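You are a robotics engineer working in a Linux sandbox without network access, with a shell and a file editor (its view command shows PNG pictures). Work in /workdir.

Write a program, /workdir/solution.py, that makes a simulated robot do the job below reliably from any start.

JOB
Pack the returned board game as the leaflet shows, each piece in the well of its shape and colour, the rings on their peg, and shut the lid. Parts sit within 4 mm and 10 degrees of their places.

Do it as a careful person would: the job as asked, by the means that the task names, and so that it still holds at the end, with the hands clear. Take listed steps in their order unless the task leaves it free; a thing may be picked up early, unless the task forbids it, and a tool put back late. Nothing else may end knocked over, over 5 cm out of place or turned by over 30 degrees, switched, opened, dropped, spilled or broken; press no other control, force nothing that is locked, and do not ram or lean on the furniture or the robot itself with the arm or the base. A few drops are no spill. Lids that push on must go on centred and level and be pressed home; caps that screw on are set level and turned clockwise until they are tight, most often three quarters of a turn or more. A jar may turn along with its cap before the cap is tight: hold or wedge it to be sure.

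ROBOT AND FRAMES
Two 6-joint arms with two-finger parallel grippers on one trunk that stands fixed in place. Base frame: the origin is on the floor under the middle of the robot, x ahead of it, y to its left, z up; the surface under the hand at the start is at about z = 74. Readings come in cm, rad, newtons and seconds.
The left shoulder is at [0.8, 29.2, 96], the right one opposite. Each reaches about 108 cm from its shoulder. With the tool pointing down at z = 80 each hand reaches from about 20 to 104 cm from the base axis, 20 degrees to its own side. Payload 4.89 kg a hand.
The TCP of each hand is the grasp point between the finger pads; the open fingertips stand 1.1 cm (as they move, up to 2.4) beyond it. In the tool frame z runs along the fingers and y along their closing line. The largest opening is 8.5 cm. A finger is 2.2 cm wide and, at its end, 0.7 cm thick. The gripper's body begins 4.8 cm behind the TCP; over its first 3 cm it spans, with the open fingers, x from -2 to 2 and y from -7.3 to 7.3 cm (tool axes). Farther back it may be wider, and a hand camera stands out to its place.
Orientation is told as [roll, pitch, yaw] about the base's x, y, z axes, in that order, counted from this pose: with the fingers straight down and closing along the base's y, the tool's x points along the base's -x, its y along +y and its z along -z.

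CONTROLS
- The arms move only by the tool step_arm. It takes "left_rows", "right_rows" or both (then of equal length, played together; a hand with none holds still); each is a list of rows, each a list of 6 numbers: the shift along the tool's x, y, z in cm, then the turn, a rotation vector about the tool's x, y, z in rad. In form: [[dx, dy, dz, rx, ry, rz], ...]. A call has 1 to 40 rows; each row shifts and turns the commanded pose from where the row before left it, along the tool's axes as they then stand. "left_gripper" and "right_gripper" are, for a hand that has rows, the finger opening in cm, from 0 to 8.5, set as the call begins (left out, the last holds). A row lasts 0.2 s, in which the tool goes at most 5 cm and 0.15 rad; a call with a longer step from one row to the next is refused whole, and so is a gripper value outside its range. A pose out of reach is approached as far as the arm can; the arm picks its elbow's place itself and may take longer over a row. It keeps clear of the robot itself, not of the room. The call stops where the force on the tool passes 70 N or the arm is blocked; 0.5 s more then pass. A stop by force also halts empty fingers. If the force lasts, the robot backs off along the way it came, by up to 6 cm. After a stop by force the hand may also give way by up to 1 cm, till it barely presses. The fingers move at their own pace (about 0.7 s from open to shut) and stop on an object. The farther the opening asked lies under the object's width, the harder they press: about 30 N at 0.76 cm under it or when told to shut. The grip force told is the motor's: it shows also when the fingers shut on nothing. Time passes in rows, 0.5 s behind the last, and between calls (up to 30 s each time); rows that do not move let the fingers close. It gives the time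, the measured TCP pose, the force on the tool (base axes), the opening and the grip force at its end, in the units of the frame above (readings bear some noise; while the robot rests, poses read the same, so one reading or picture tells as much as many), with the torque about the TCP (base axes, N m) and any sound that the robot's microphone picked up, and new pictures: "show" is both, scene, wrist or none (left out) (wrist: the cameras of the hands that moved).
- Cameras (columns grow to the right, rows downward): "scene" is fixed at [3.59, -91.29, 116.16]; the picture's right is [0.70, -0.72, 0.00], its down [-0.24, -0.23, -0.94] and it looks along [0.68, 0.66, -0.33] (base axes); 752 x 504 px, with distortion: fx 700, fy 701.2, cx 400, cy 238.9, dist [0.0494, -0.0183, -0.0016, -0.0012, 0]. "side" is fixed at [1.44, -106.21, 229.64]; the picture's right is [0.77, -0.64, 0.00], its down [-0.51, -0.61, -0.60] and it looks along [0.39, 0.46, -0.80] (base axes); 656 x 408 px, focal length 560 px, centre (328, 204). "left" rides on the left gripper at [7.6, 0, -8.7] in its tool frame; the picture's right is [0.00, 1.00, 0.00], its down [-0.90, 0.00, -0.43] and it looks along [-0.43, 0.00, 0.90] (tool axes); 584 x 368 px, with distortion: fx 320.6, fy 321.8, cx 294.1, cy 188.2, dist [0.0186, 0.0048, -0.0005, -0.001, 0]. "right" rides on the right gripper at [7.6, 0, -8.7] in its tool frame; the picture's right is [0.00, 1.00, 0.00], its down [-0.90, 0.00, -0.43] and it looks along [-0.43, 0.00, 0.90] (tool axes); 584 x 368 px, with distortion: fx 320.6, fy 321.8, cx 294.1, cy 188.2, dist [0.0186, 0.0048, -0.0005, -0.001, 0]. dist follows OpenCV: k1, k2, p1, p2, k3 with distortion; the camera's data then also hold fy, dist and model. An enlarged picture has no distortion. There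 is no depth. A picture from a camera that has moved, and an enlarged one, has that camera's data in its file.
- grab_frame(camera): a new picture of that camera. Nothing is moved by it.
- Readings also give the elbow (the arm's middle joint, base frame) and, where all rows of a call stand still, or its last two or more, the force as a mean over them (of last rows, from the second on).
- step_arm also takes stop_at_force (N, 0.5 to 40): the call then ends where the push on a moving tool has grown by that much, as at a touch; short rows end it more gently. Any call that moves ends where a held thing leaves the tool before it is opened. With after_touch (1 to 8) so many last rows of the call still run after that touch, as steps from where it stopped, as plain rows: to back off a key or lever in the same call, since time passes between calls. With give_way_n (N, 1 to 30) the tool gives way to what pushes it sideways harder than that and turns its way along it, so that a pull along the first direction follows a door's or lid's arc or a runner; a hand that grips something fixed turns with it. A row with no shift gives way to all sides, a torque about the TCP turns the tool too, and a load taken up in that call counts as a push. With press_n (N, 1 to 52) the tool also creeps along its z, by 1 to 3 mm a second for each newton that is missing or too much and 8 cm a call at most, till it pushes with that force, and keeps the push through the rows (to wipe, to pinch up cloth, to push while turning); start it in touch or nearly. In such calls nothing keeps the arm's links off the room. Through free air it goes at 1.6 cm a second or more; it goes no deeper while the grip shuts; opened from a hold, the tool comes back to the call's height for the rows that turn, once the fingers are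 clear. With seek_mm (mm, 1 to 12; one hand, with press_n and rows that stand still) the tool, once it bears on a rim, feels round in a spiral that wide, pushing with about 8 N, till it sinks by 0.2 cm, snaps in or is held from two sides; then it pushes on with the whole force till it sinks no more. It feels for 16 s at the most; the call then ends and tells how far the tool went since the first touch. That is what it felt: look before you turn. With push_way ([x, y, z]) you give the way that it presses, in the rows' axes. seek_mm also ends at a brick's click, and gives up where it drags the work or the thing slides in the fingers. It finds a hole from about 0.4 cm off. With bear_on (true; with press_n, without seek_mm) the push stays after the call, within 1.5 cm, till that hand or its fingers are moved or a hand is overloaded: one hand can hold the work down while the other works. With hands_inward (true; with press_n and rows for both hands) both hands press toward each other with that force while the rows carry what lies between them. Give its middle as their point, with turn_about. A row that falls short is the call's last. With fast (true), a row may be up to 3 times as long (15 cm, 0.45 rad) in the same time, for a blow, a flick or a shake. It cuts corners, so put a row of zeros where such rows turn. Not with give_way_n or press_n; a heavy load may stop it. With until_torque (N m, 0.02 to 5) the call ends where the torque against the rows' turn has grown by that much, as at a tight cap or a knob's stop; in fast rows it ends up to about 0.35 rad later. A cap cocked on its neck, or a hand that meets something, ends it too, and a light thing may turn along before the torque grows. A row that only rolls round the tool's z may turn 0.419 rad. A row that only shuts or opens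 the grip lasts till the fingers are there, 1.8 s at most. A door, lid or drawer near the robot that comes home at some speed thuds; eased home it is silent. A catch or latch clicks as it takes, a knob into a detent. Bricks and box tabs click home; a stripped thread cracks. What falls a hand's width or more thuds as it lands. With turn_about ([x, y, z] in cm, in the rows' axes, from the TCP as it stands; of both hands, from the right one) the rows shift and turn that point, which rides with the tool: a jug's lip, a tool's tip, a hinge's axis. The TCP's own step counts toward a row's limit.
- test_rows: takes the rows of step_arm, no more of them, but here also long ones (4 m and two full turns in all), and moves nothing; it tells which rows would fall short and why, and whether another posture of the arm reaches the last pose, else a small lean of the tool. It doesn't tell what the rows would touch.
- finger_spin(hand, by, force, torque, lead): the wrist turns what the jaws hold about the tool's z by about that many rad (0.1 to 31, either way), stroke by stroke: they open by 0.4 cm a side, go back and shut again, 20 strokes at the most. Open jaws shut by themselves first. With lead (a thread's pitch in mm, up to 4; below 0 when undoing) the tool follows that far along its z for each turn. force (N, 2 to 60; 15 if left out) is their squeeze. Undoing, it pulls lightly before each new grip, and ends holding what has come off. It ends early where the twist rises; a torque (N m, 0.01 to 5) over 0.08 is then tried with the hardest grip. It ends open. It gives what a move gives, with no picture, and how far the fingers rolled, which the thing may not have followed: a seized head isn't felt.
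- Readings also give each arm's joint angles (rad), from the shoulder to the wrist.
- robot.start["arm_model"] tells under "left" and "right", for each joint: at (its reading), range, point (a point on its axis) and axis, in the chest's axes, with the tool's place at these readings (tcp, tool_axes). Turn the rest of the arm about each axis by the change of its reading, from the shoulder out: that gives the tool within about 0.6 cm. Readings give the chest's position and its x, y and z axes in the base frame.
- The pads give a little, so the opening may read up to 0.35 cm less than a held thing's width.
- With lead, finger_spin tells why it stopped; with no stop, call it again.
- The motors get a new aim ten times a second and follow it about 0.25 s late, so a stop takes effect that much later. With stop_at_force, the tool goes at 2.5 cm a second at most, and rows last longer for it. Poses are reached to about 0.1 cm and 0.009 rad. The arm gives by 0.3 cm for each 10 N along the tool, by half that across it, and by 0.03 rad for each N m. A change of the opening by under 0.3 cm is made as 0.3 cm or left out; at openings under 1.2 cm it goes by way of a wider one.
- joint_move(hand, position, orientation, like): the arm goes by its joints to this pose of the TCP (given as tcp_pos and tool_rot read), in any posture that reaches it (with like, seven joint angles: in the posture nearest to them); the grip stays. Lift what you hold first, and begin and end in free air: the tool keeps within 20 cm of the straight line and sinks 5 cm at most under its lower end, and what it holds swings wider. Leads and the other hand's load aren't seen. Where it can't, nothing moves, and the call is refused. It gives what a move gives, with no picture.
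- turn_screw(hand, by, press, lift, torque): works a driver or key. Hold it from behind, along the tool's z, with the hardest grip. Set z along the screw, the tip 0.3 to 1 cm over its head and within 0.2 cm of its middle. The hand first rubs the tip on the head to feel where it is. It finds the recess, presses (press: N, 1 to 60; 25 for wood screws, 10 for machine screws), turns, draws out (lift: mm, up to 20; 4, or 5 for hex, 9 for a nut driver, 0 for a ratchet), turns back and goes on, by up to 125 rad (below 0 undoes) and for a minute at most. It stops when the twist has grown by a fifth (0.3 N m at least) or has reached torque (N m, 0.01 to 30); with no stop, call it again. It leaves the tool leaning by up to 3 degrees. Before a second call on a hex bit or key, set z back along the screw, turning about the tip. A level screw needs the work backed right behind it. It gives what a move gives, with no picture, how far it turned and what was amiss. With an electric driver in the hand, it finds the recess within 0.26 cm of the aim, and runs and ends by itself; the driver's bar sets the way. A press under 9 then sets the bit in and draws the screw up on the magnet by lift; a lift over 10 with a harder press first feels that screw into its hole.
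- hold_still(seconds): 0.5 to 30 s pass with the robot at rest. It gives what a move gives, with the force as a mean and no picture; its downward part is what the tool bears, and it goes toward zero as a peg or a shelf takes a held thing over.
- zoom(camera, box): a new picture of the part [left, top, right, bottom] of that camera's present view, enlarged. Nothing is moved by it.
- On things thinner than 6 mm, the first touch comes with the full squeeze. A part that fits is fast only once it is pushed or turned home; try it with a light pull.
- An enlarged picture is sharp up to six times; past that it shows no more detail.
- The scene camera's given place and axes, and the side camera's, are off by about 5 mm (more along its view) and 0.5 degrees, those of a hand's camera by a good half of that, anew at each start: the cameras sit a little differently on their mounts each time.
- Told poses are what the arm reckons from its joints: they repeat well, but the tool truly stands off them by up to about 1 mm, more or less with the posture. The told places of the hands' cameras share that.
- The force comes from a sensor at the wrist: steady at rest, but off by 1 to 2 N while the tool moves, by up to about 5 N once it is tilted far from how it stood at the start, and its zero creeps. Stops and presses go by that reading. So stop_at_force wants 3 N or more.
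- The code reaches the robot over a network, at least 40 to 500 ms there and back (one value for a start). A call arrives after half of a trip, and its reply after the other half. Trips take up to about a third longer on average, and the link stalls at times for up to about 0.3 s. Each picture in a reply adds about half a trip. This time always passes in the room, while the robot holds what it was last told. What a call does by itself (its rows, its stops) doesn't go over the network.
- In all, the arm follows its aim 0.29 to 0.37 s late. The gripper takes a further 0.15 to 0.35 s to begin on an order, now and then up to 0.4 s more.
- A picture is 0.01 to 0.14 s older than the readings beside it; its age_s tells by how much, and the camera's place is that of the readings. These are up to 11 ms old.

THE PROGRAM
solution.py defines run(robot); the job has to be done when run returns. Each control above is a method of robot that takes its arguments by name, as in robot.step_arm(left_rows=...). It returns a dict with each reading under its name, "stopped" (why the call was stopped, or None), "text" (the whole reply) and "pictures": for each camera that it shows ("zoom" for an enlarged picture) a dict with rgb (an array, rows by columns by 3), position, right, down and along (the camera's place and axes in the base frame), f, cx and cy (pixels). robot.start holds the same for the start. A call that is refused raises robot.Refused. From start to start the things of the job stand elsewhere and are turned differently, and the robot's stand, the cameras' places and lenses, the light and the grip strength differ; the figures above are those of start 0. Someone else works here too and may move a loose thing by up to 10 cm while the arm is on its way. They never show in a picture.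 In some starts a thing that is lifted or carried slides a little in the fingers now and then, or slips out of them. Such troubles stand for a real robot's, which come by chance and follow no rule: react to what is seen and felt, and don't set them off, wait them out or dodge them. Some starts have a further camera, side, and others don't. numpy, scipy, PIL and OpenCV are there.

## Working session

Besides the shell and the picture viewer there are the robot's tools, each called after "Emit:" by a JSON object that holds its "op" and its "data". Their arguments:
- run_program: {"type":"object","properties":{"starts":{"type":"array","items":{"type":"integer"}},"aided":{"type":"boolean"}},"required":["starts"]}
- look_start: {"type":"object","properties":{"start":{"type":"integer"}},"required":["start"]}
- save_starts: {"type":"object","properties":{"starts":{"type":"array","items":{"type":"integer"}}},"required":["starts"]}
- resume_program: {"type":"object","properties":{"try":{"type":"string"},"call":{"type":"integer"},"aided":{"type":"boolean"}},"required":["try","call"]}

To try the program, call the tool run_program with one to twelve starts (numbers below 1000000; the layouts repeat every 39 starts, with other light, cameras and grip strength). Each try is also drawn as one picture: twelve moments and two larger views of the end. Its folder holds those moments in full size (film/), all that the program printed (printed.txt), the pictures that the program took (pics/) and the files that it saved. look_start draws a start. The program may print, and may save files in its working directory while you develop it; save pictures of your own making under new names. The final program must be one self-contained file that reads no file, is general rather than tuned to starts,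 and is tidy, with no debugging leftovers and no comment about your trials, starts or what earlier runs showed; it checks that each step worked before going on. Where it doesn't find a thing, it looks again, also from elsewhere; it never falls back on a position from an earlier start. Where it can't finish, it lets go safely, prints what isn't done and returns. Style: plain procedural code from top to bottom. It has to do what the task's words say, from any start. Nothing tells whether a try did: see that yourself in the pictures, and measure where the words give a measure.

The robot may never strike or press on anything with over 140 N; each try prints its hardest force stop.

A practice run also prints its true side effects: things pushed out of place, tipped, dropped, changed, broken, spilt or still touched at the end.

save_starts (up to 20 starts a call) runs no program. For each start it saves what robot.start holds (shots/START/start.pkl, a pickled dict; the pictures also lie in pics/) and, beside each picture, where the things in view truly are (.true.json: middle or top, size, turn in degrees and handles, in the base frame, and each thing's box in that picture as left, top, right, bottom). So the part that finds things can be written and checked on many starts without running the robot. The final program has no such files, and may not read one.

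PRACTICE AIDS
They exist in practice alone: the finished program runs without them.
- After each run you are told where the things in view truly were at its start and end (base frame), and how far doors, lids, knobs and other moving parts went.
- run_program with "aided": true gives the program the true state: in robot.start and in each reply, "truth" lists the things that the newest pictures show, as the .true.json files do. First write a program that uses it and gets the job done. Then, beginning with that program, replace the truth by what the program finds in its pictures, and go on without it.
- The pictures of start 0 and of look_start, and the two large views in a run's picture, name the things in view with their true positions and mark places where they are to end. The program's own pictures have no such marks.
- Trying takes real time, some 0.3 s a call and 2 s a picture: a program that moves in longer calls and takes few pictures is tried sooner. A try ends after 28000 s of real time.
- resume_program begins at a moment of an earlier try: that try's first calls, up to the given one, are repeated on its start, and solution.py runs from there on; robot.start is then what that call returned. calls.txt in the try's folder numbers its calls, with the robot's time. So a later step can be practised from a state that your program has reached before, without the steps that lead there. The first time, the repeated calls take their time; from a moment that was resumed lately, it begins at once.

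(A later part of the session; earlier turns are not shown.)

Emit:
{"op": "run_program", "data": {"starts": [11,23,0,21,33,17,18,22,24,30,35,38]}}

```text
start 11: the program ran to its end; ended at 1897 s after 615 calls; force stops 0; side effects: none; picture: runs/017_start11/film.png
truly, at the start (base frame, cm): wooden game case middle [91.0, -12.7, 76.2], turned 175.0 degrees; purple card pack middle [92.0, 4.8, 76.1], turned -100.0 degrees; teal card pack middle [82.7, -59.5, 76.1], turned 145.0 degrees; white die middle [65.6, -9.6, 74.9], turned 92.0 degrees; white die middle [75.7, 2.6, 74.9], turned -100.0 degrees; red boat middle [68.2, -3.2, 75.3], turned 157.0 degrees; blue boat middle [84.8, -42.9, 75.3], turned -81.0 degrees; green boat middle [88.9, 12.5, 75.3], turned -9.0 degrees; yellow boat middle [95.1, -55.2, 75.3], turned -80.0 degrees; island tile middle [83.3, 40.2, 74.9], turned 49.0 degrees; island tile middle [103.3, -32.5, 74.9], turned -148.0 degrees; island tile middle [80.2, 18.8, 74.9], turned 27.0 degrees; life ring middle [67.7, 8.7, 74.5], turned 1.0 degrees; life ring middle [71.8, 14.5, 74.5], turned 10.0 degrees; life ring middle [89.8, -64.2, 74.5], turned -24.0 degrees; sand timer middle [83.8, -50.9, 76.2], turned -107.0 degrees
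truly, at the end (base frame, cm): wooden game case middle [87.4, -15.1, 76.2], turned -165.0 degrees; purple card pack middle [96.1, -5.3, 76.7], turned -165.0 degrees; teal card pack middle [87.5, -7.6, 76.7], turned -165.0 degrees; white die middle [74.3, -11.2, 75.5], turned 105.0 degrees; white die middle [79.9, -9.7, 75.5], turned -75.0 degrees; red boat middle [98.0, -9.9, 75.9], turned -164.0 degrees; blue boat middle [90.6, -11.9, 75.9], turned -165.0 degrees; green boat middle [83.1, -13.9, 75.9], turned -165.0 degrees; yellow boat middle [75.7, -15.9, 75.9], turned -165.0 degrees; island tile middle [93.2, -16.4, 75.5], turned 75.0 degrees; island tile middle [103.3, -32.5, 74.9], turned -148.0 degrees; island tile middle [99.4, -14.7, 75.5], turned 15.0 degrees; life ring middle [77.2, -22.0, 75.1], turned 1.0 degrees; life ring middle [77.2, -22.0, 76.1], turned 10.0 degrees; life ring middle [77.3, -22.0, 77.1], turned -28.0 degrees; sand timer middle [82.0, -19.4, 76.8], turned -105.0 degrees
Not done: the black sand timer is not in its place.
Not done: the orange ring is not in its place.
Not done: the green island is not in its place.
Not done: the lid is not shut.
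Took 1714 s real, 615 calls

start 23: the program ran to its end; ended at 2030 s after 639 calls; force stops 0; side effects: none; picture: runs/017_start23/film.png
truly, at the start (base frame, cm): wooden game case middle [80.8, -0.6, 76.2], turned -86.0 degrees; purple card pack middle [65.6, 34.5, 76.1], turned 50.0 degrees; teal card pack middle [69.9, -32.0, 76.1], turned -19.0 degrees; white die middle [71.4, 54.8, 74.9], turned 180.0 degrees; white die middle [78.9, 26.4, 74.9], turned 179.0 degrees; red boat middle [85.5, 38.9, 75.3], turned 91.0 degrees; blue boat middle [75.8, -23.2, 75.3], turned -98.0 degrees; green boat middle [66.1, 21.9, 75.3], turned -120.0 degrees; yellow boat middle [96.5, -42.0, 75.3], turned 84.0 degrees; island tile middle [59.9, 14.1, 74.9], turned 139.0 degrees; island tile middle [110.1, -24.0, 74.9], turned -144.0 degrees; island tile middle [74.1, 31.9, 74.9], turned 83.0 degrees; life ring middle [59.6, 21.8, 74.5], turned 79.0 degrees; life ring middle [87.5, 28.8, 74.5], turned -42.0 degrees; life ring middle [82.7, -45.8, 74.5], turned -27.0 degrees; sand timer middle [69.6, -25.8, 76.2], turned 132.0 degrees
truly, at the end (base frame, cm): wooden game case middle [80.8, -0.6, 76.2], turned -86.0 degrees; purple card pack middle [72.8, 9.9, 76.7], turned 93.0 degrees; teal card pack middle [73.5, 1.1, 76.7], turned -86.0 degrees; white die middle [74.3, -12.6, 75.5], turned -177.0 degrees; white die middle [73.9, -6.8, 75.5], turned -176.0 degrees; red boat middle [77.8, 10.7, 75.9], turned -86.0 degrees; blue boat middle [78.4, 2.9, 75.9], turned -86.0 degrees; green boat middle [78.9, -4.7, 75.9], turned -86.0 degrees; yellow boat middle [79.4, -12.4, 75.9], turned -86.0 degrees; island tile middle [82.7, 11.3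, 75.5], turned 154.0 degrees; island tile middle [110.1, -24.0, 74.9], turned -144.0 degrees; island tile middle [83.2, 4.7, 75.5], turned 94.0 degrees; life ring middle [85.5, -12.0, 76.1], turned 82.0 degrees; life ring middle [85.5, -11.9, 77.1], turned -39.0 degrees; life ring middle [85.6, -12.0, 75.1], turned -24.0 degrees; sand timer middle [84.0, -6.9, 76.8], turned 154.0 degrees
STUCK
Not done: the orange ring is not in its place.
Not done: the green island is not in its place.
Not done: the lid is not shut.
Took 1969 s real, 639 calls

start 0: the program ran to its end; ended at 1234 s after 457 calls; force stops 0; side effects: none; picture: runs/017_start0/film.png
truly, at the start (base frame, cm): wooden game case middle [71.5, -15.0, 76.2], turned -90.0 degrees; purple card pack middle [61.4, 21.5, 76.1], turned 69.0 degrees; teal card pack middle [78.1, -55.4, 76.1], turned 179.0 degrees; white die middle [84.0, 6.4, 74.9], turned -100.0 degrees; white die middle [70.0, 6.5, 74.9], turned -115.0 degrees; red boat middle [55.5, 4.1, 75.3], turned -101.0 degrees; blue boat middle [103.5, -30.5, 75.3], turned 103.0 degrees; green boat middle [80.3, 16.1, 75.3], turned 93.0 degrees; yellow boat middle [60.6, -61.8, 75.3], turned 124.0 degrees; island tile middle [54.5, -10.8, 74.9], turned -28.0 degrees; island tile middle [64.7, -38.4, 74.9], turned -59.0 degrees; island tile middle [73.3, 16.1, 74.9], turned 96.0 degrees; life ring middle [87.8, 16.2, 74.5], turned -134.0 degrees; life ring middle [71.7, 24.6, 74.5], turned 10.0 degrees; life ring middle [58.3, -45.3, 74.5], turned 139.0 degrees; sand timer middle [74.0, -50.0, 76.2], turned -94.0 degrees
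truly, at the end (base frame, cm): wooden game case middle [71.5, -15.1, 76.2], turned -90.0 degrees; purple card pack middle [64.2, -4.2, 76.7], turned 90.0 degrees; teal card pack middle [64.3, -13.0, 76.7], turned 89.0 degrees; white die middle [64.4, -26.6, 75.5], turned -89.0 degrees; white die middle [64.2, -20.8, 75.5], turned -90.0 degrees; red boat middle [69.2, -3.7, 75.9], turned -89.0 degrees; blue boat middle [69.2, -11.3, 75.9], turned -89.0 degrees; green boat middle [69.3, -19.0, 75.9], turned -89.0 degrees; yellow boat middle [69.3, -26.6, 75.9], turned -90.0 degrees; island tile middle [74.2, -3.3, 75.5], turned -30.0 degrees; island tile middle [74.3, -16.5, 75.5], turned -90.0 degrees; island tile middle [74.2, -9.8, 75.5], turned 90.0 degrees; life ring middle [75.5, -26.6, 77.1], turned -120.0 degrees; life ring middle [75.5, -26.7, 76.1], turned 10.0 degrees; life ring middle [75.6, -26.7, 75.1], turned 139.0 degrees; sand timer middle [74.2, -21.4, 76.8], turned -89.0 degrees
Took 1159 s real, 457 calls

start 21: the program did not end by itself; ended at 1563 s after 518 calls; force stops 0; side effects: none; picture: runs/017_start21/film.png
truly, at the start (base frame, cm): wooden game case middle [78.1, -5.5, 76.2], turned -89.0 degrees; purple card pack middle [63.3, 35.9, 76.1], turned -8.0 degrees; teal card pack middle [70.7, -30.0, 76.1], turned 64.0 degrees; white die middle [82.8, 23.4, 74.9], turned -99.0 degrees; white die middle [95.8, 43.0, 74.9], turned 166.0 degrees; red boat middle [62.2, 14.6, 75.3], turned 128.0 degrees; blue boat middle [83.5, -40.1, 75.3], turned -23.0 degrees; green boat middle [84.8, 31.0, 75.3], turned -168.0 degrees; yellow boat middle [99.8, -19.6, 75.3], turned 108.0 degrees; island tile middle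 [63.8, 30.4, 74.9], turned -104.0 degrees; island tile middle [59.1, -26.8, 74.9], turned -81.0 degrees; island tile middle [92.6, 35.0, 74.9], turned -8.0 degrees; life ring middle [75.3, 21.1, 74.5], turned 28.0 degrees; life ring middle [62.1, 22.9, 74.5], turned -142.0 degrees; life ring middle [63.1, -39.9, 74.5], turned -132.0 degrees; sand timer middle [70.2, -42.0, 76.2], turned -27.0 degrees
truly, at the end (base frame, cm): wooden game case middle [78.1, -5.5, 76.2], turned -89.0 degrees; purple card pack middle [70.8, 5.4, 76.7], turned -89.0 degrees; teal card pack middle [70.9, -3.4, 76.7], turned 91.0 degrees; white die middle [71.0, -11.4, 75.5], turned -89.0 degrees; white die middle [71.0, -17.1, 75.5], turned -179.0 degrees; red boat middle [75.8, 6.0, 75.9], turned -90.0 degrees; blue boat middle [75.8, -1.7, 75.9], turned -89.0 degrees; green boat middle [76.0, -9.4, 75.9], turned -89.0 degrees; yellow boat middle [76.0, -17.1, 75.9], turned -89.0 degrees; island tile middle [80.8, 6.3, 75.5], turned -90.0 degrees; island tile middle [80.9, -6.9, 75.5], turned -90.0 degrees; island tile middle [80.8, -0.3, 75.5], turned -29.0 degrees; life ring middle [62.1, 15.9, 76.5], turned 15.0 degrees; life ring middle [62.1, 15.9, 75.5], turned -153.0 degrees; life ring middle [62.1, 15.9, 74.5], turned -149.0 degrees; sand timer middle [81.0, -11.9, 76.8], turned -30.0 degrees

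start 33: the program ran to its end; ended at 1192 s after 462 calls; force stops 0; side effects: none; picture: runs/017_start33/film.png
truly, at the start (base frame, cm): wooden game case middle [81.5, 5.0, 76.2], turned -90.0 degrees; purple card pack middle [92.0, 39.3, 76.1], turned -124.0 degrees; teal card pack middle [82.2, -36.9, 76.1], turned 171.0 degrees; white die middle [67.5, 24.1, 74.9], turned -156.0 degrees; white die middle [77.3, 34.6, 74.9], turned -71.0 degrees; red boat middle [78.3, 26.7, 75.3], turned -68.0 degrees; blue boat middle [65.5, -4.8, 75.3], turned 29.0 degrees; green boat middle [71.4, 29.6, 75.3], turned -102.0 degrees; yellow boat middle [75.6, -44.4, 75.3], turned -158.0 degrees; island tile middle [69.5, 37.3, 74.9], turned 150.0 degrees; island tile middle [101.3, -7.5, 74.9], turned -24.0 degrees; island tile middle [82.8, 59.6, 74.9], turned 85.0 degrees; life ring middle [74.9, 47.3, 74.5], turned 101.0 degrees; life ring middle [81.0, 42.6, 74.5], turned 62.0 degrees; life ring middle [94.4, -43.4, 74.5], turned 104.0 degrees; sand timer middle [86.6, -31.7, 76.2], turned -162.0 degrees
truly, at the end (base frame, cm): wooden game case middle [81.5, 5.0, 76.2], turned -90.0 degrees; purple card pack middle [74.3, 16.0, 76.7], turned -91.0 degrees; teal card pack middle [74.2, 7.2, 76.7], turned 90.0 degrees; white die middle [74.3, -0.7, 75.5], turned 180.0 degrees; white die middle [74.3, -6.6, 75.5], turned -90.0 degrees; red boat middle [79.3, 16.5, 75.9], turned -90.0 degrees; blue boat middle [79.2, 8.9, 75.9], turned -90.0 degrees; green boat middle [79.3, 1.1, 75.9], turned -90.0 degrees; yellow boat middle [79.3, -6.5, 75.9], turned -90.0 degrees; island tile middle [84.3, 16.8, 75.5], turned 150.0 degrees; island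 tile middle [84.3, 3.6, 75.5], turned -90.0 degrees; island tile middle [84.2, 10.2, 75.5], turned 90.0 degrees; life ring middle [85.5, -6.7, 77.1], turned 104.0 degrees; life ring middle [85.5, -6.6, 76.1], turned 32.0 degrees; life ring middle [85.5, -6.6, 75.1], turned 105.0 degrees; sand timer middle [84.3, -1.4, 76.8], turned -150.0 degrees
Took 1183 s real, 462 calls

start 17: the program ran to its end; ended at 1290 s after 509 calls; force stops 0; side effects: none; picture: runs/017_start17/film.png
truly, at the start (base frame, cm): wooden game case middle [70.8, 0.3, 76.2], turned -91.0 degrees; purple card pack middle [69.5, 23.9, 76.1], turned -123.0 degrees; teal card pack middle [66.0, -38.3, 76.1], turned -22.0 degrees; white die middle [90.4, 12.4, 74.9], turned -12.0 degrees; white die middle [74.8, 20.3, 74.9], turned -1.0 degrees; red boat middle [92.9, 25.6, 75.3], turned 66.0 degrees; blue boat middle [92.3, -34.2, 75.3], turned -73.0 degrees; green boat middle [67.9, 36.4, 75.3], turned -29.0 degrees; yellow boat middle [77.0, -30.0, 75.3], turned -94.0 degrees; island tile middle [60.6, 48.6, 74.9], turned -9.0 degrees; island tile middle [95.9, -41.3, 74.9], turned -15.0 degrees; island tile middle [77.4, 39.1, 74.9], turned -75.0 degrees; life ring middle [87.4, -1.7, 74.5], turned -104.0 degrees; life ring middle [82.6, 31.4, 74.5], turned -151.0 degrees; life ring middle [79.2, -20.6, 74.5], turned -72.0 degrees; sand timer middle [68.8, -20.9, 76.2], turned 2.0 degrees
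truly, at the end (base frame, cm): wooden game case middle [70.8, 0.3, 76.2], turned -91.0 degrees; purple card pack middle [63.8, 11.5, 76.7], turned -91.0 degrees; teal card pack middle [63.6, 2.6, 76.7], turned -91.0 degrees; white die middle [63.3, -11.0, 75.5], turned -1.0 degrees; white die middle [63.5, -5.4, 75.5], turned -1.0 degrees; red boat middle [68.7, 11.9, 75.9], turned -91.0 degrees; blue boat middle [68.7, 4.1, 75.9], turned -91.0 degrees; green boat middle [68.6, -3.5, 75.9], turned -91.0 degrees; yellow boat middle [68.4, -11.2, 75.9], turned -91.0 degrees; island tile middle [73.7, 5.5, 75.5], turned -31.0 degrees; island tile middle [73.6, -1.0, 75.5], turned -91.0 degrees; island tile middle [73.9, 12.1, 75.5], turned -91.0 degrees; life ring middle [74.7, -11.3, 76.1], turned -91.0 degrees; life ring middle [74.7, -11.3, 77.1], turned 156.0 degrees; life ring middle [74.6, -11.3, 75.1], turned -74.0 degrees; sand timer middle [73.6, -6.0, 76.8], turned 29.0 degrees
The orange ring slipped out of the fingers.
The green island slipped out of the fingers.
Took 1196 s real, 509 calls

start 18: the program ran to its end; ended at 2033 s after 654 calls; force stops 0; side effects: none; picture: runs/017_start18/film.png
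truly, at the start (base frame, cm): wooden game case middle [74.6, -6.0, 76.2], turned -83.0 degrees; purple card pack middle [86.4, 35.8, 76.1], turned 123.0 degrees; teal card pack middle [91.9, -46.5, 76.1], turned -166.0 degrees; white die middle [79.4, 38.5, 74.9], turned 70.0 degrees; white die middle [98.2, 13.2, 74.9], turned -47.0 degrees; red boat middle [83.4, 19.5, 75.3], turned 78.0 degrees; blue boat middle [71.1, -29.9, 75.3], turned -29.0 degrees; green boat middle [64.4, 17.8, 75.3], turned -88.0 degrees; yellow boat middle [74.0, -39.1, 75.3], turned 125.0 degrees; island tile middle [67.8, 31.4, 74.9], turned 81.0 degrees; island tile middle [62.4, -45.7, 74.9], turned 145.0 degrees; island tile middle [65.7, 41.9, 74.9], turned -94.0 degrees; life ring middle [76.7, 31.9, 74.5], turned 10.0 degrees; life ring middle [89.3, 22.0, 74.5], turned -159.0 degrees; life ring middle [70.8, -54.5, 74.5], turned -17.0 degrees; sand timer middle [80.1, -30.0, 76.2], turned -124.0 degrees
truly, at the end (base frame, cm): wooden game case middle [74.5, -5.9, 76.2], turned -84.0 degrees; purple card pack middle [66.1, 4.1, 76.7], turned 97.0 degrees; teal card pack middle [67.1, -4.6, 76.7], turned -84.0 degrees; white die middle [68.0, -12.4, 75.5], turned 98.0 degrees; white die middle [68.5, -18.1, 75.5], turned -84.0 degrees; red boat middle [71.0, 5.3, 75.9], turned -83.0 degrees; blue boat middle [71.8, -2.4, 75.9], turned -84.0 degrees; green boat middle [72.6, -10.0, 75.9], turned -84.0 degrees; yellow boat middle [73.5, -17.6, 75.9], turned -83.0 degrees; island tile middle [76.0, 6.1, 75.5], turned 96.0 degrees; island tile middle [76.7, -0.5, 75.5], turned 157.0 degrees; island tile middle [77.5, -7.0, 75.5], turned -83.0 degrees; life ring middle [79.8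, -17.0, 77.1], turned 42.0 degrees; life ring middle [79.7, -17.0, 76.1], turned -171.0 degrees; life ring middle [79.7, -17.0, 75.1], turned 2.0 degrees; sand timer middle [78.0, -12.0, 76.8], turned -144.0 degrees
Took 1969 s real, 654 calls

start 22: the program ran to its end; ended at 1921 s after 630 calls; force stops 0; side effects: none; picture: runs/017_start22/film.png
truly, at the start (base frame, cm): wooden game case middle [77.6, -2.6, 76.2], turned -87.0 degrees; purple card pack middle [63.2, 38.9, 76.1], turned -13.0 degrees; teal card pack middle [61.3, -11.3, 76.1], turned 87.0 degrees; white die middle [91.6, 39.2, 74.9], turned -177.0 degrees; white die middle [81.5, 49.8, 74.9], turned -22.0 degrees; red boat middle [92.1, 47.9, 75.3], turned 58.0 degrees; blue boat middle [69.5, -30.6, 75.3], turned 70.0 degrees; green boat middle [94.8, 17.6, 75.3], turned -121.0 degrees; yellow boat middle [77.6, -37.0, 75.3], turned -176.0 degrees; island tile middle [64.4, 19.9, 74.9], turned -140.0 degrees; island tile middle [67.7, -46.3, 74.9], turned 24.0 degrees; island tile middle [76.1, 44.5, 74.9], turned 160.0 degrees; life ring middle [68.9, 27.3, 74.5], turned 15.0 degrees; life ring middle [82.4, 22.1, 74.5], turned -17.0 degrees; life ring middle [62.1, -29.2, 74.5], turned 144.0 degrees; sand timer middle [101.3, -22.5, 76.2], turned -179.0 degrees
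truly, at the end (base frame, cm): wooden game case middle [77.6, -2.6, 76.2], turned -87.0 degrees; purple card pack middle [69.7, 8.0, 76.7], turned -86.0 degrees; teal card pack middle [70.3, -0.9, 76.7], turned 94.0 degrees; white die middle [70.7, -8.9, 75.5], turned -177.0 degrees; white die middle [71.0, -14.6, 75.5], turned 3.0 degrees; red boat middle [74.8, 8.7, 75.9], turned -87.0 degrees; blue boat middle [75.1, 1.1, 75.9], turned -87.0 degrees; green boat middle [75.6, -6.5, 75.9], turned -87.0 degrees; yellow boat middle [76.0, -14.3, 75.9], turned -87.0 degrees; island tile middle [79.7, 9.3, 75.5], turned -146.0 degrees; island tile middle [80.4, -3.8, 75.5], turned -27.0 degrees; island tile middle [80.1, 2.7, 75.5], turned 153.0 degrees; life ring middle [82.2, -13.9, 76.1], turned 77.0 degrees; life ring middle [83.2, -11.3, 76.0], turned -132.0 degrees; life ring middle [82.3, -14.0, 75.1], turned 91.0 degrees; sand timer middle [80.7, -8.9, 76.8], turned 153.0 degrees
The white die slipped out of the fingers.
The teal card pack slipped out of the fingers.
Took 1736 s real, 630 calls

start 24: the program ran to its end; ended at 1650 s after 531 calls; force stops 0; side effects: none; picture: runs/017_start24/film.png
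truly, at the start (base frame, cm): wooden game case middle [73.0, 0.4, 76.2], turned -92.0 degrees; purple card pack middle [55.3, 42.4, 76.1], turned -61.0 degrees; teal card pack middle [54.2, -16.4, 76.1], turned 103.0 degrees; white die middle [92.7, 15.8, 74.9], turned -160.0 degrees; white die middle [80.7, 40.5, 74.9], turned -179.0 degrees; red boat middle [60.1, 23.4, 75.3], turned 83.0 degrees; blue boat middle [96.1, -12.2, 75.3], turned 32.0 degrees; green boat middle [75.8, 35.3, 75.3], turned 125.0 degrees; yellow boat middle [68.8, -42.4, 75.3], turned -146.0 degrees; island tile middle [67.6, 24.5, 74.9], turned 48.0 degrees; island tile middle [61.5, -25.3, 74.9], turned -147.0 degrees; island tile middle [66.3, 40.7, 74.9], turned -101.0 degrees; life ring middle [74.9, 28.6, 74.5], turned 109.0 degrees; life ring middle [70.9, 54.0, 74.5], turned 33.0 degrees; life ring middle [81.4, -29.1, 74.5], turned 49.0 degrees; sand timer middle [74.4, -30.9, 76.2], turned 11.0 degrees
truly, at the end (base frame, cm): wooden game case middle [73.0, 0.5, 76.2], turned -92.0 degrees; purple card pack middle [66.3, 11.8, 76.7], turned -92.0 degrees; teal card pack middle [65.9, 3.0, 76.7], turned 88.0 degrees; white die middle [65.3, -10.7, 75.5], turned 178.0 degrees; white die middle [65.5, -5.1, 75.5], turned 178.0 degrees; red boat middle [71.2, 12.1, 75.9], turned -92.0 degrees; blue boat middle [70.9, 4.4, 75.9], turned -92.0 degrees; green boat middle [70.6, -3.3, 75.9], turned -92.0 degrees; yellow boat middle [70.3, -10.9, 75.9], turned -93.0 degrees; island tile middle [76.2, 12.2, 75.5], turned 28.0 degrees; island tile middle [75.7, -1.1, 75.5], turned -152.0 degrees; island tile middle [76.1, 5.7, 75.5], turned -92.0 degrees; life ring middle [76.6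, -11.2, 76.1], turned 123.0 degrees; life ring middle [76.5, -11.3, 77.1], turned 73.0 degrees; life ring middle [76.5, -11.2, 75.1], turned 45.0 degrees; sand timer middle [75.6, -6.0, 76.8], turned 28.0 degrees
Took 1515 s real, 531 calls

start 30: the program ran to its end; ended at 1472 s after 571 calls; force stops 0; side effects: none; picture: runs/017_start30/film.png
truly, at the start (base frame, cm): wooden game case middle [71.5, -10.0, 76.2], turned -90.0 degrees; purple card pack middle [54.6, 24.6, 76.1], turned -111.0 degrees; teal card pack middle [75.1, -46.6, 76.1], turned -134.0 degrees; white die middle [54.5, 3.0, 74.9], turned -54.0 degrees; white die middle [65.5, 25.9, 74.9], turned -2.0 degrees; red boat middle [80.0, 17.3, 75.3], turned 48.0 degrees; blue boat middle [56.7, -32.8, 75.3], turned -135.0 degrees; green boat middle [90.7, -3.8, 75.3], turned -94.0 degrees; yellow boat middle [85.7, -47.6, 75.3], turned -99.0 degrees; island tile middle [83.8, 24.2, 74.9], turned 19.0 degrees; island tile middle [62.2, -56.2, 74.9], turned 96.0 degrees; island tile middle [63.5, 34.4, 74.9], turned -162.0 degrees; life ring middle [90.9, 31.0, 74.5], turned 9.0 degrees; life ring middle [54.8, 13.7, 74.5], turned -127.0 degrees; life ring middle [61.7, -47.6, 74.5], turned -17.0 degrees; sand timer middle [66.7, -33.8, 76.2], turned -94.0 degrees
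truly, at the end (base frame, cm): wooden game case middle [71.4, -10.0, 76.2], turned -90.0 degrees; purple card pack middle [64.2, 1.0, 76.7], turned -91.0 degrees; teal card pack middle [64.3, -7.8, 76.7], turned -90.0 degrees; white die middle [64.2, -15.8, 75.5], turned 154.0 degrees; white die middle [64.2, -21.5, 75.5], turned 0.0 degrees; red boat middle [69.2, 1.5, 75.9], turned -90.0 degrees; blue boat middle [69.3, -6.1, 75.9], turned -90.0 degrees; green boat middle [69.2, -13.9, 75.9], turned -90.0 degrees; yellow boat middle [69.3, -21.6, 75.9], turned -90.0 degrees; island tile middle [74.2, 1.9, 75.5], turned 30.0 degrees; island tile middle [74.2, -11.3, 75.5], turned 90.0 degrees; island tile middle [74.2, -4.8, 75.5], turned -150.0 degrees; life ring middle [75.4, -21.6, 77.1], turned -3.0 degrees; life ring middle [75.4, -21.6, 76.1], turned -128.0 degrees; life ring middle [75.4, -21.6, 75.1], turned -15.0 degrees; sand timer middle [74.2, -16.4, 76.8], turned -91.0 degrees
Took 1379 s real, 571 calls

start 35: the program ran to its end; ended at 2654 s after 845 calls; force stops 0; side effects: none; picture: runs/017_start35/film.png
truly, at the start (base frame, cm): wooden game case middle [73.7, 4.7, 76.2], turned -95.0 degrees; purple card pack middle [64.8, 28.1, 76.1], turned -37.0 degrees; teal card pack middle [81.4, -20.5, 76.1], turned 76.0 degrees; white die middle [63.7, 34.3, 74.9], turned -86.0 degrees; white die middle [76.0, 47.5, 74.9], turned -6.0 degrees; red boat middle [71.6, 39.4, 75.3], turned -61.0 degrees; blue boat middle [56.0, -5.1, 75.3], turned -102.0 degrees; green boat middle [93.1, 16.7, 75.3], turned -108.0 degrees; yellow boat middle [63.2, -31.6, 75.3], turned 93.0 degrees; island tile middle [81.1, 43.6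, 74.9], turned 9.0 degrees; island tile middle [70.3, -24.9, 74.9], turned 117.0 degrees; island tile middle [81.0, 36.1, 74.9], turned -76.0 degrees; life ring middle [76.2, 27.6, 74.5], turned -2.0 degrees; life ring middle [65.1, 51.4, 74.5], turned 144.0 degrees; life ring middle [56.9, -20.9, 74.5], turned 100.0 degrees; sand timer middle [87.8, -30.7, 76.2], turned 76.0 degrees
truly, at the end (base frame, cm): wooden game case middle [73.7, 4.7, 76.2], turned -95.0 degrees; purple card pack middle [67.4, 16.3, 76.7], turned -96.0 degrees; teal card pack middle [66.7, 7.6, 76.7], turned 85.0 degrees; white die middle [65.4, -6.0, 75.5], turned -95.0 degrees; white die middle [66.0, -0.3, 75.5], turned -5.0 degrees; red boat middle [72.5, 16.4, 75.9], turned -97.0 degrees; blue boat middle [71.9, 8.7, 75.9], turned -96.0 degrees; green boat middle [71.1, 1.1, 75.9], turned -95.0 degrees; yellow boat middle [70.4, -6.7, 75.9], turned -95.0 degrees; island tile middle [76.9, 9.7, 75.5], turned 25.0 degrees; island tile middle [76.4, 3.1, 75.5], turned 85.0 degrees; island tile middle [77.5, 16.3, 75.5], turned -95.0 degrees; life ring middle [76.6, -7.1, 76.1], turned -7.0 degrees; life ring middle [76.6, -7.2, 77.1], turned 168.0 degrees; life ring middle [76.6, -7.1, 75.1], turned 94.0 degrees; sand timer middle [76.0, -1.9, 76.8], turned 84.0 degrees
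The red boat slipped out of the fingers.
The blue boat slipped out of the fingers.
STUCK
STUCK
Not done: the orange ring is not in its place.
Not done: the lid is not shut.
Took 2663 s real, 845 calls

start 38: the program ran to its end; ended at 2019 s after 659 calls; force stops 0; side effects: none; picture: runs/017_start38/film.png
truly, at the start (base frame, cm): wooden game case middle [82.7, -6.7, 76.2], turned 88.0 degrees; purple card pack middle [74.7, 36.3, 76.1], turned -135.0 degrees; teal card pack middle [77.0, -46.9, 76.1], turned 126.0 degrees; white die middle [83.3, 20.7, 74.9], turned -176.0 degrees; white die middle [61.6, 8.6, 74.9], turned 72.0 degrees; red boat middle [59.1, 22.3, 75.3], turned 88.0 degrees; blue boat middle [72.4, -32.6, 75.3], turned -42.0 degrees; green boat middle [73.8, 22.6, 75.3], turned -70.0 degrees; yellow boat middle [85.0, -36.5, 75.3], turned 9.0 degrees; island tile middle [64.7, -1.3, 74.9], turned -52.0 degrees; island tile middle [61.0, -36.2, 74.9], turned 61.0 degrees; island tile middle [81.2, 30.8, 74.9], turned 1.0 degrees; life ring middle [94.3, 18.1, 74.5], turned -6.0 degrees; life ring middle [89.8, 33.8, 74.5], turned 29.0 degrees; life ring middle [61.6, -29.6, 74.5], turned -103.0 degrees; sand timer middle [82.4, -28.7, 76.2], turned -143.0 degrees
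truly, at the end (base frame, cm): wooden game case middle [82.7, -6.7, 76.2], turned 88.0 degrees; purple card pack middle [89.5, -18.0, 76.7], turned -92.0 degrees; teal card pack middle [89.8, -9.1, 76.7], turned 87.0 degrees; white die middle [90.0, -1.1, 75.5], turned 178.0 degrees; white die middle [90.3, 4.5, 75.5], turned 178.0 degrees; red boat middle [84.4, -18.2, 75.9], turned 88.0 degrees; blue boat middle [84.7, -10.6, 75.9], turned 88.0 degrees; green boat middle [85.0, -2.9, 75.9], turned 87.0 degrees; yellow boat middle [85.4, 4.7, 75.9], turned 87.0 degrees; island tile middle [80.0, -5.2, 75.5], turned -33.0 degrees; island tile middle [79.4, -18.4, 75.5], turned 87.0 degrees; island tile middle [79.6, -11.8, 75.5], turned -92.0 degrees; life ring middle [79.1, 5.1, 76.1], turned -29.0 degrees; life ring middle [79.1, 5.0, 77.1], turned 36.0 degrees; life ring middle [79.1, 5.1, 75.1], turned -123.0 degrees; sand timer middle [80.2, -0.1, 76.8], turned -153.0 degrees
The red boat slipped out of the fingers.
STUCK
Took 1720 s real, 659 calls
```

```bash
cd /workdir; for s in 21 22; do echo "=== $s"; grep -v "picture at\|   case \|   fit\|   entry" runs/017_start$s/dev.txt | awk '/^orange ring/{f=1} f' | cut -c1-150 | head -110; done
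```

```text
=== 21
orange ring 692.7
   take right [ 63.2 -40. ] 0.92 0.04 0.0 8 0.8
   load 0.95 0.95 [ 0.02 -0.02 -0.  ] [-0. -0.  0.]
   load 0.92 0.92 [-0.01 -0.03 -0.  ] [ 0. -0.  0.]
   down stopped in row 30 [ 0.01 -0.01 -0.  ]
   seated 0.87 [ 0.02 -0.01 -0.  ]
orange ring 736.2
   take right [62.1 22.9] 0.92 0.04 0.0 8 1.1
   load 0.98 0.98 [-0.05 -0.02 -0.  ] [ 0. -0.  0.]
   load 0.94 0.94 [ 0.01 -0.02 -0.  ] [-0. -0.  0.]
   down stopped in row 25 [-0.07  0.01 -0.03]
   seated 0.84 [-0.05  0.02  0.  ]
orange ring 780.8
   take right [75.3 21.1] 0.87 0.04 0.01 16 1.2
   load 0.84 0.92 [ 0.04 -0.06 -0.05] [ 0.   -0.02 -0.  ]
   load 0.96 0.96 [ 0.05 -0.05 -0.  ] [ 0.  0. -0.]
   down stopped in row 18 [-0.01 -0.09  0.04]
   seated 1.01 [ 0.03 -0.    0.01]
green island 822.0
   take left [63.9 30.3] 0.94 0.34 0.01 0 0.9
   load 0.96 0.96 [-0.01  0.05  0.  ] [ 0. -0. -0.]
   load 0.87 0.87 [ 0.03  0.05 -0.  ] [ 0. -0.  0.]
   down stopped in row 11 [ 0.02 -0.06 -0.01]
   seated 1.04 [ 0.   -0.   -0.01]
green island 870.4
   take left [92.4 35. ] 0.98 0.11 0.0 0 0.9
   load 0.98 0.98 [0.05 0.06 0.  ] [ 0. -0.  0.]
   load 0.9 0.9 [-0.01  0.05 -0.  ] [-0. -0.  0.]
   down stopped in row 11 [ 0.03 -0.01  0.  ]
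   seated 1.05 [ 0.01 -0.01 -0.01]
green island 912.0
   take right [ 59.3 -26.8] 0.92 0.09 0.0 0 0.9
   load 0.93 0.93 [-0.01  0.04  0.  ] [-0.  0. -0.]
   load 0.98 0.98 [-0.01  0.03  0.  ] [ 0.  0. -0.]
   down stopped in row 11 [-0.03  0.02 -0.01]
   seated 1.04 [-0.02  0.07 -0.01]
red beacon 960.5
   take right [ 63.1 -33.5] 0.79 0.04 0.0 16 1.2
   load 0.67 0.67 [ 0.02 -0.08  0.01] [-0. -0.  0.]
   load 0.76 0.76 [-0.03 -0.06  0.  ] [ 0. -0. -0.]
   down stopped in row 11 [-0.01  0.02 -0.  ]
   seated 0.89 [-0.02  0.01  0.  ]
blue beacon 1002.9
   take right [ 59.6 -11.1] 0.72 0.03 0.03 8 0.7
   load 0.84 0.84 [-0.04 -0.05  0.01] [ 0. -0.  0.]
   load 0.89 0.89 [-0.02 -0.07  0.01] [ 0. -0.  0.]
   down stopped in row 11 [ 0.06  0.03 -0.  ]
   seated 0.81 [0.02 0.07 0.  ]
green beacon 1043.2
   take right [ 83.5 -46.8] 0.75 0.06 0.0 0 1.0
   load 0.87 0.87 [-0.05 -0.06  0.  ] [-0. -0.  0.]
   load 0.79 0.79 [ 0.02 -0.07  0.  ] [ 0. -0. -0.]
   down stopped in row 11 [ 0.06 -0.   -0.02]
   seated 0.76 [0.02 0.   0.01]
yellow beacon 1085.9
   take right [ 90.  -25.9] 0.78 0.09 0.06 8 0.5
   load 0.84 0.84 [ 0.04 -0.08  0.  ] [ 0. -0.  0.]
   load 0.77 0.77 [-0.03 -0.07  0.  ] [ 0. -0.  0.]
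   down stopped in row 11 [-0.05 -0.02  0.01]
   seated 0.93 [-0.06 -0.04 -0.  ]
   seated 0.99 [-0.08  0.05 -0.14]
   seated 1.02 [-0.04  0.05 -0.11]
   seated 0.91 [-0.05  0.09 -0.06]
   seated 0.63 [ 0.05 -0.01  0.07]
   examine ring orange 6 0.49 [11.6  4.1  1.1] 3
   examine ring orange 8 0.47 [11.6  3.9  1.1] 1
   seated 1.03 [-0.07 -0.11 -0.08]
   seated 0.9 [-0.02 -0.11 -0.18]
   seated 0.88 [-0.06  0.04 -0.01]
   seated 0.96 [-0.08  0.1  -0.03]
   seated 1.01 [ 0.01  0.   -0.06]
   seated 0.94 [-0.14 -0.04 -0.16]
   seated 1.0 [-0.1  -0.04 -0.11]
   seated 0.87 [-0.08 -0.06 -0.19]
   seated 1.08 [ 0.04  0.12 -0.16]
   seated 1.06 [ 0.05  0.18 -0.15]
   seated 0.98 [-0.07  0.02 -0.01]
   seated 0.96 [-0.07  0.02 -0.05]
   seated 0.56 [-0.16 -0.12 -0.17]
   seated 0.99 [-0.12 -0.07 -0.06]
   seated 0.99 [-0.07 -0.11 -0.17]
orange ring 1196.9
   no plan [(array([ 82., -17.]), np.float64(0.47))]
   examine ring orange 3 0.45 [11.6  4.1  1.9] 3
   examine ring orange 5 0.45 [11.6  4.   2. ] 2
   seated 1.0 [-0.08  0.04 -0.11]
   seated 1.02 [-0.05  0.03 -0.08]
   seated 0.98 [-0.08  0.06 -0.02]
   seated 1.06 [-0.1  -0.17 -0.07]
   seated 0.94 [ 0.03 -0.06 -0.16]
   seated 0.91 [0.01 0.02 0.01]
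   seated 0.95 [-0.05  0.05 -0.  ]
   seated 0.99 [-0.02 -0.06 -0.06]
   seated 0.95 [-0.09  0.   -0.12]
   seated 1.0 [-0.04 -0.04 -0.08]
   seated 0.86 [-0.04 -0.02 -0.17]
   seated 1.07 [ 0.    0.07 -0.14]
   seated 1.04 [ 0.03  0.11 -0.14]
   seated 0.8 [-0.  0.  0.]
   seated 0.98 [-0.04  0.02 -0.05]
   seated 0.71 [ 0.03 -0.01 -0.12]
   seated 0.98 [-0.08 -0.06 -0.02]
   seated 0.99 [-0.03 -0.04 -0.16]
   seated 0.67 [-0.    0.07  0.03]
   examine ring orange 6 0.57 [11.6  4.1  3.1] 1
   examine ring orange 8 0.43 [11.6  4.1  1.1] 4
orange ring 1323.0
   search ring [ 82. -24.  75.] 150 right
   search ring [ 92. -18.  75.] 114 None
   search ring [ 92. -10.  75.] 98 None
=== 22
orange ring 1093.1
   take right [ 62.1 -29.2] 0.85 0.05 0.0 8 0.7
   load 0.98 0.98 [ 0.02  0.04 -0.  ] [-0. -0. -0.]
   load 0.99 0.99 [ 0.01  0.06 -0.  ] [ 0. -0. -0.]
   down stopped in row 30 [-0.01 -0.05  0.02]
   seated 0.91 [ 0.02 -0.03 -0.  ]
orange ring 1135.8
   take right [68.9 27.3] 0.95 0.06 0.02 16 1.3
   load 0.91 0.91 [-0.02  0.09 -0.  ] [ 0. -0. -0.]
   load 0.86 0.86 [-0.01  0.08 -0.  ] [ 0. -0. -0.]
   down stopped in row 24 [ 0.03 -0.03  0.02]
   seated 0.85 [0.01 0.   0.  ]
orange ring 1180.3
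   take left [82.3 22.1] 0.9 0.14 0.01 16 1.3
   load 0.82 0.93 [ 0.07 -0.04 -0.1 ] [ 0.   -0.01 -0.  ]
   load 0.9 0.9 [-0.06 -0.11  0.  ] [ 0.  0. -0.]
   down stopped in row 7  [ 0.02 -0.03  1.57]
   load 0.9 0.9 [ 0.03 -0.06 -0.  ] [ 0.  0. -0.]
   load 0.96 0.96 [ 0.02 -0.06  0.  ] [ 0.  0. -0.]
   down stopped in row 18 [-0.01  0.05  0.09]
   seated 0.92 [0.03 0.04 0.01]
green island 1244.0
   take left [64.4 19.8] 0.91 0.1 0.01 0 0.7
   load 0.96 0.96 [-0.02 -0.05  0.  ] [ 0.  0. -0.]
   load 0.84 0.84 [ 0.04 -0.05  0.01] [ 0.  0. -0.]
   down stopped in row 11 [ 0.03 -0.    0.01]
   seated 1.01 [ 0.01 -0.02 -0.01]
green island 1283.8
   take left [76.  44.4] 0.9 0.03 0.01 0 1.0
   load 0.99 0.99 [-0.03 -0.09  0.01] [ 0.  0. -0.]
   load 0.88 0.88 [-0.01 -0.08  0.  ] [ 0.  0. -0.]
   down stopped in row 11 [-0.01 -0.01  0.02]
   seated 0.94 [-0.02  0.01 -0.01]
green island 1325.4
   take right [ 67.8 -46.3] 0.85 0.08 0.03 0 1.1
   load 0.88 0.88 [0.04 0.06 0.  ] [-0. -0.  0.]
   load 0.95 0.95 [-0.02  0.09 -0.  ] [ 0.  0. -0.]
   down stopped in row 10 [-0.02  0.01  0.01]
   seated 1.04 [-0.03 -0.02 -0.01]
red beacon 1374.5
   take right [ 90.4 -39.2] 0.75 0.06 0.06 16 1.3
   load 0.71 0.71 [-0.    0.02  0.01] [-0. -0.  0.]
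   load 0.69 0.69 [0.01 0.02 0.01] [-0. -0. -0.]
   down stopped in row 11 [ 0.03 -0.06 -0.04]
   seated 0.89 [-0.01 -0.06  0.01]
blue beacon 1416.5
   take left [81.8 35.3] 0.69 0.06 0.02 0 0.9
   load 0.88 0.88 [-0.05 -0.01  0.  ] [-0. -0.  0.]
   load 0.74 0.74 [-0.   -0.02  0.  ] [0. 0. 0.]
   down stopped in row 10 [-0.04  0.    0.01]
   seated 0.75 [-0.02  0.    0.01]
green beacon 1466.8
   take right [ 82.5 -29. ] 0.74 0.04 0.03 0 0.9
   load 0.82 0.82 [-0.02  0.02  0.  ] [-0. -0.  0.]
   load 0.69 0.69 [0.01 0.07 0.01] [ 0. -0.  0.]
   down stopped in row 11 [-0.03 -0.   -0.01]
   seated 0.79 [-0.01  0.01  0.01]
yellow beacon 1517.0
   take right [61.3  2.2] 0.77 0.2 0.01 0 0.6
   load 0.86 0.86 [ 0.02  0.08 -0.  ] [0. 0. 0.]
   load 0.75 0.75 [-0.02  0.07  0.  ] [ 0. -0.  0.]
   down stopped in row 11 [ 0.04 -0.03 -0.03]
   seated 0.87 [ 0.01 -0.04  0.01]
   seated 0.93 [-0.04  0.   -0.04]
   seated 0.99 [-0.02  0.03 -0.12]
   seated 1.0 [ 0.02 -0.02 -0.1 ]
   seated 0.95 [ 0.03  0.03 -0.05]
   seated 0.55 [ 0.09 -0.03 -0.1 ]
   examine ring orange 6 0.45 [11.7  4.   1. ] 1
   examine ring orange 8 0.52 [11.5  4.   3.1] 1
   seated 0.95 [ 0.06  0.09 -0.08]
   seated 0.9 [-0.04  0.1  -0.1 ]
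   seated 0.8 [-0.01  0.04  0.06]
   seated 0.97 [ 0.13  0.   -0.04]
   seated 0.97 [ 0.04 -0.01 -0.07]
   seated 0.91 [-0.15 -0.06 -0.13]
   seated 0.84 [-0.14  0.01 -0.12]
   seated 0.95 [ 0.19 -0.05 -0.07]
   seated 1.09 [-0.03  0.01 -0.09]
   seated 0.66 [ 0.14  0.16 -0.06]
   seated 0.99 [-0.09  0.01 -0.13]
   seated 1.07 [ 0.    0.09 -0.09]
   seated 0.93 [-0.1  -0.08 -0.06]
   seated 0.97 [-0.06 -0.04 -0.09]
orange ring 1628.3
   take right [ 82.3 -13.9] 0.52 0.04 0.01 8 3.1
   load 0.94 0.94 [ 0.04 -0.02 -0.  ] [-0. -0.  0.]
   load 0.91 0.91 [ 0.   -0.03 -0.  ] [ 0. -0. -0.]
   down stopped in row 3  [ 0.01 -0.01  1.02]
   seated 0.98 [ 0.04  0.   -0.  ]
   seated 0.95 [-0.08 -0.06  0.06]
   seated 1.01 [-0.06 -0.02  0.02]
   seated 0.97 [-0.02 -0.07  0.03]
   seated 0.94 [-0.03  0.02  0.05]
   seated 0.94 [-0.04  0.03  0.  ]
   seated 0.88 [ 0.04  0.06 -0.01]
   seated 0.86 [-0.04  0.03  0.07]
   seated 1.0 [-0.02 -0.01  0.05]
   seated 0.98 [-0.04 -0.03  0.03]
   seated 0.88 [-0.05 -0.12 -0.03]
   seated 0.86 [-0.08 -0.06 -0.02]
   seated 0.93 [ 0.02  0.04 -0.  ]
   seated 1.0 [-0.08 -0.08 -0.  ]
   seated 0.6 [-0.09  0.02  0.07]
   seated 0.98 [ 0.01 -0.04 -0.02]
   seated 1.05 [-0.08  0.11 -0.01]
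   seated 0.92 [ 0.07 -0.06  0.01]
   seated 0.98 [ 0.01 -0.08  0.01]
   seated 0.6 [ 0.06 -0.04  0.05]
   examine ring orange 6 0.57 [11.6  4.1  3.1] 1
```

```bash
cd /workdir && cat odd.py; cat t5.py; cat t7.py; tail -3 runs/017_start21/printed.txt; ls runs/017_start21; tail -5 runs/017_start21/calls.txt | cut -c1-300
```

```text
import sys,re,os,glob
for d in sorted(x.split('/')[-1] for a in sys.argv[1:] for x in glob.glob(f'runs/{a}')+glob.glob(f'runs/{a}_*')):
    print('==',d); head='';pic='';n=0;prev=None; on=not os.environ.get('FROM')
    for l in open(f'runs/{d}/dev.txt'):
        l=l.rstrip().replace('np.float64','').replace('stopped in row','r').replace('array','')
        m=re.match(r'  \[picture at call (\d+)',l)
        if m: pic=m[1]; on=on or int(pic)>=int(os.environ['FROM']); continue
        if re.match(r'(white|purple|teal|red|blue|green|yellow|black|orange) ',l): head=l; continue
        w=l.replace('[',' ').replace(']',' ').split()
        if not on or not w or w[0].startswith(('left_','right_','Took')): continue
        if os.environ.get('SKIP') and re.search(os.environ['SKIP'],l): continue
        try:
          if not os.environ.get('ALL'):
            if w[0]=='case' and float(w[2])>0.5 and max(abs(float(w[3])),abs(float(w[4])))<0.3: continue
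            if w[0]=='load' and float(w[2])>0.55 and max(abs(float(x)) for x in w[3:6])<0.3: continue
            if w[0]=='take' and float(w[4])>0.45 and float(w[5])<1 and float(w[-1])<7: continue
            if w[0]=='fit' and float(w[1])>0.5: continue
            if w[0]=='off' and max(abs(float(x)) for x in w[1:4])<0.25: continue
            if w[0]=='entry' and max(abs(float(x)) for x in w[1:3])<0.12: continue
            if w[0]=='down' and abs(float(w[-1]))<0.3: continue
            if w[0]=='seated' and float(w[1])>0.55 and max(abs(float(w[2])),abs(float(w[3])))<0.28: continue
            if w[0]=='calibrated' and float(w[3])>0.85: continue
            if w[0]=='lid' or w[0]=='gap' and abs(float(w[1]))<0.25 or l=='19 pieces': continue
        except Exception: pass
        if l==prev: continue
        prev=l
        print(f'{pic:>4}',re.sub(r' +',' ',l.strip())[:130],'#'+head if head else ''); n+=1; head=''
        if n>int(os.environ.get('N',40)): break
exec(open('h5.py').read().split("if __name__")[0])
import re,os
def examines(run,pat):
    pics=[];out=[]
    for l in open(f'runs/{run}/dev.txt'):
        m=re.match(r'  \[picture at call (\d+)',l)
        if m: pics.append(int(m[1]))
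        m=re.match(r'   examine (.*) (\w+) (\d+) (\[.*\]|[-\d.]+) \[(.*)\] (\d+)',l)
        if m and re.search(pat,l): out.append((m[1],m[2],pics[-int(m[3]):],m[4],np.float64(m[5].split()),int(m[6])))
    return out
if __name__=='__main__':
  pat=sys.argv[1]; ims=[]; n=0
  for run in sys.argv[2:]:
    run,*rng=run.split(':'); seen=[]
    for kind,colour,calls,old,at,tilt in examines(run,pat):
        if rng and not int(rng[0])<=calls[-1]<=int(rng[1]): continue
        if len(calls)<int(os.environ.get('MINV',4)): continue
        if not os.environ.get('DUP') and any(k==(kind,colour) and norm(a-at)<1 for k,a in seen): continue
        seen.append(((kind,colour),at))
        V=[restore(run,c) for c in calls]; piece=dict(kind=kind,colour=colour); aim=apply(state['case'],at)
        t=time.time(); T,s=locate(V,kind,colour,aim,[state['case']@pl['pose'] for pl in places_for(piece)]); t=time.time()-t
        piece['pose']=T; m=middle_of(piece)
        print(n,run[4:],calls[-1],kind,colour,len(V),old,at,tilt,'->',round(s,2),apply(inv(state['case']),m).round(1),round(np.degrees(np.arccos(min(1,T[2,2])))),'HOME' if any(sits_in(pl,T) for pl in places_for(piece)) else '',[(round(float(a),2),round(float(b),2)) for a,b,_ in state['fits'][:2]],round(t,1),flush=True)
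        for v in V[-2:]:
            im=crop(v,m,4,300,[(apply(T,piece_marks(kind,covers())(v,T)[:,:3]),(255,0,255))]); cv2.putText(im,str(n),(5,20),0,0.7,(0,255,255),2); ims.append(im)
        n+=1
  mont(ims,os.environ.get('OUT','v/a.png'),8,230)
exec(open('h5.py').read().split("if __name__")[0])
import re,collections
pos=collections.defaultdict(list); neg=collections.defaultdict(list)
for run in sys.argv[1:]:
    pic=None;last=None
    for l in open(f'runs/{run}/dev.txt'):
        m=re.match(r'  \[picture at call (\d+)',l)
        if m: pic=int(m[1])
        if l.startswith('   down'): last='down'
        if l.startswith('   seated') and last=='down':
            last=None; old=float(l.split()[1]); v=restore(run,pic)
            import io,contextlib
            with contextlib.redirect_stdout(io.StringIO()): follow_case(v)
            t=tool(v['hand'])[:3,3]
            p=min((p for p in state['pieces'] if p['place']),key=lambda p:norm(middle_of(p)[:2]-t[:2])-0.01*p['pose'][2,3])
            T,s=fit_piece([v],p,IN_WELL*[1,1,0.2,0.3,0.3,1]); ok=sits_in(p['place'],T)
            pos[p['kind']].append(s)
            if s<0.6 or not ok or old<0.55: print(run,pic,p['kind'],old,round(s,2),ok,(inv(p['pose'])@T)[:3,3].round(2))
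            for pl in PLACES:
                if not filled(pl) and not(pl['kind']=='ring' and pl is not [q for q in PLACES if q['kind']=='ring' and not filled(q)][0]):
                    q=dict(kind=pl['kind'],pose=state['case']@pl['pose']); m=middle_of(q)
                    if norm(m[:2]-t[:2])<9 and in_sight(v,m[None],things(),30)[0]:
                        T,s=fit_piece([v],q,IN_WELL*[1,1,0.2,0.3,0.3,1]); neg[pl['kind']].append(s*sits_in(pl,T))
for k in pos: print(k,'pos',len(pos[k]),np.percentile(pos[k],[0,10,50]).round(2),'neg',len(neg[k]),np.percentile(neg[k] or [0],[50,90,100]).round(2))
calls.txt
dev.txt
film
film.png
pics
printed.txt
solution.py
514 1550.8 s step_arm
515 1556.0 s step_arm
516 1557.2 s step_arm
517 1561.9 s step_arm
518 1563.0 s step_arm
```

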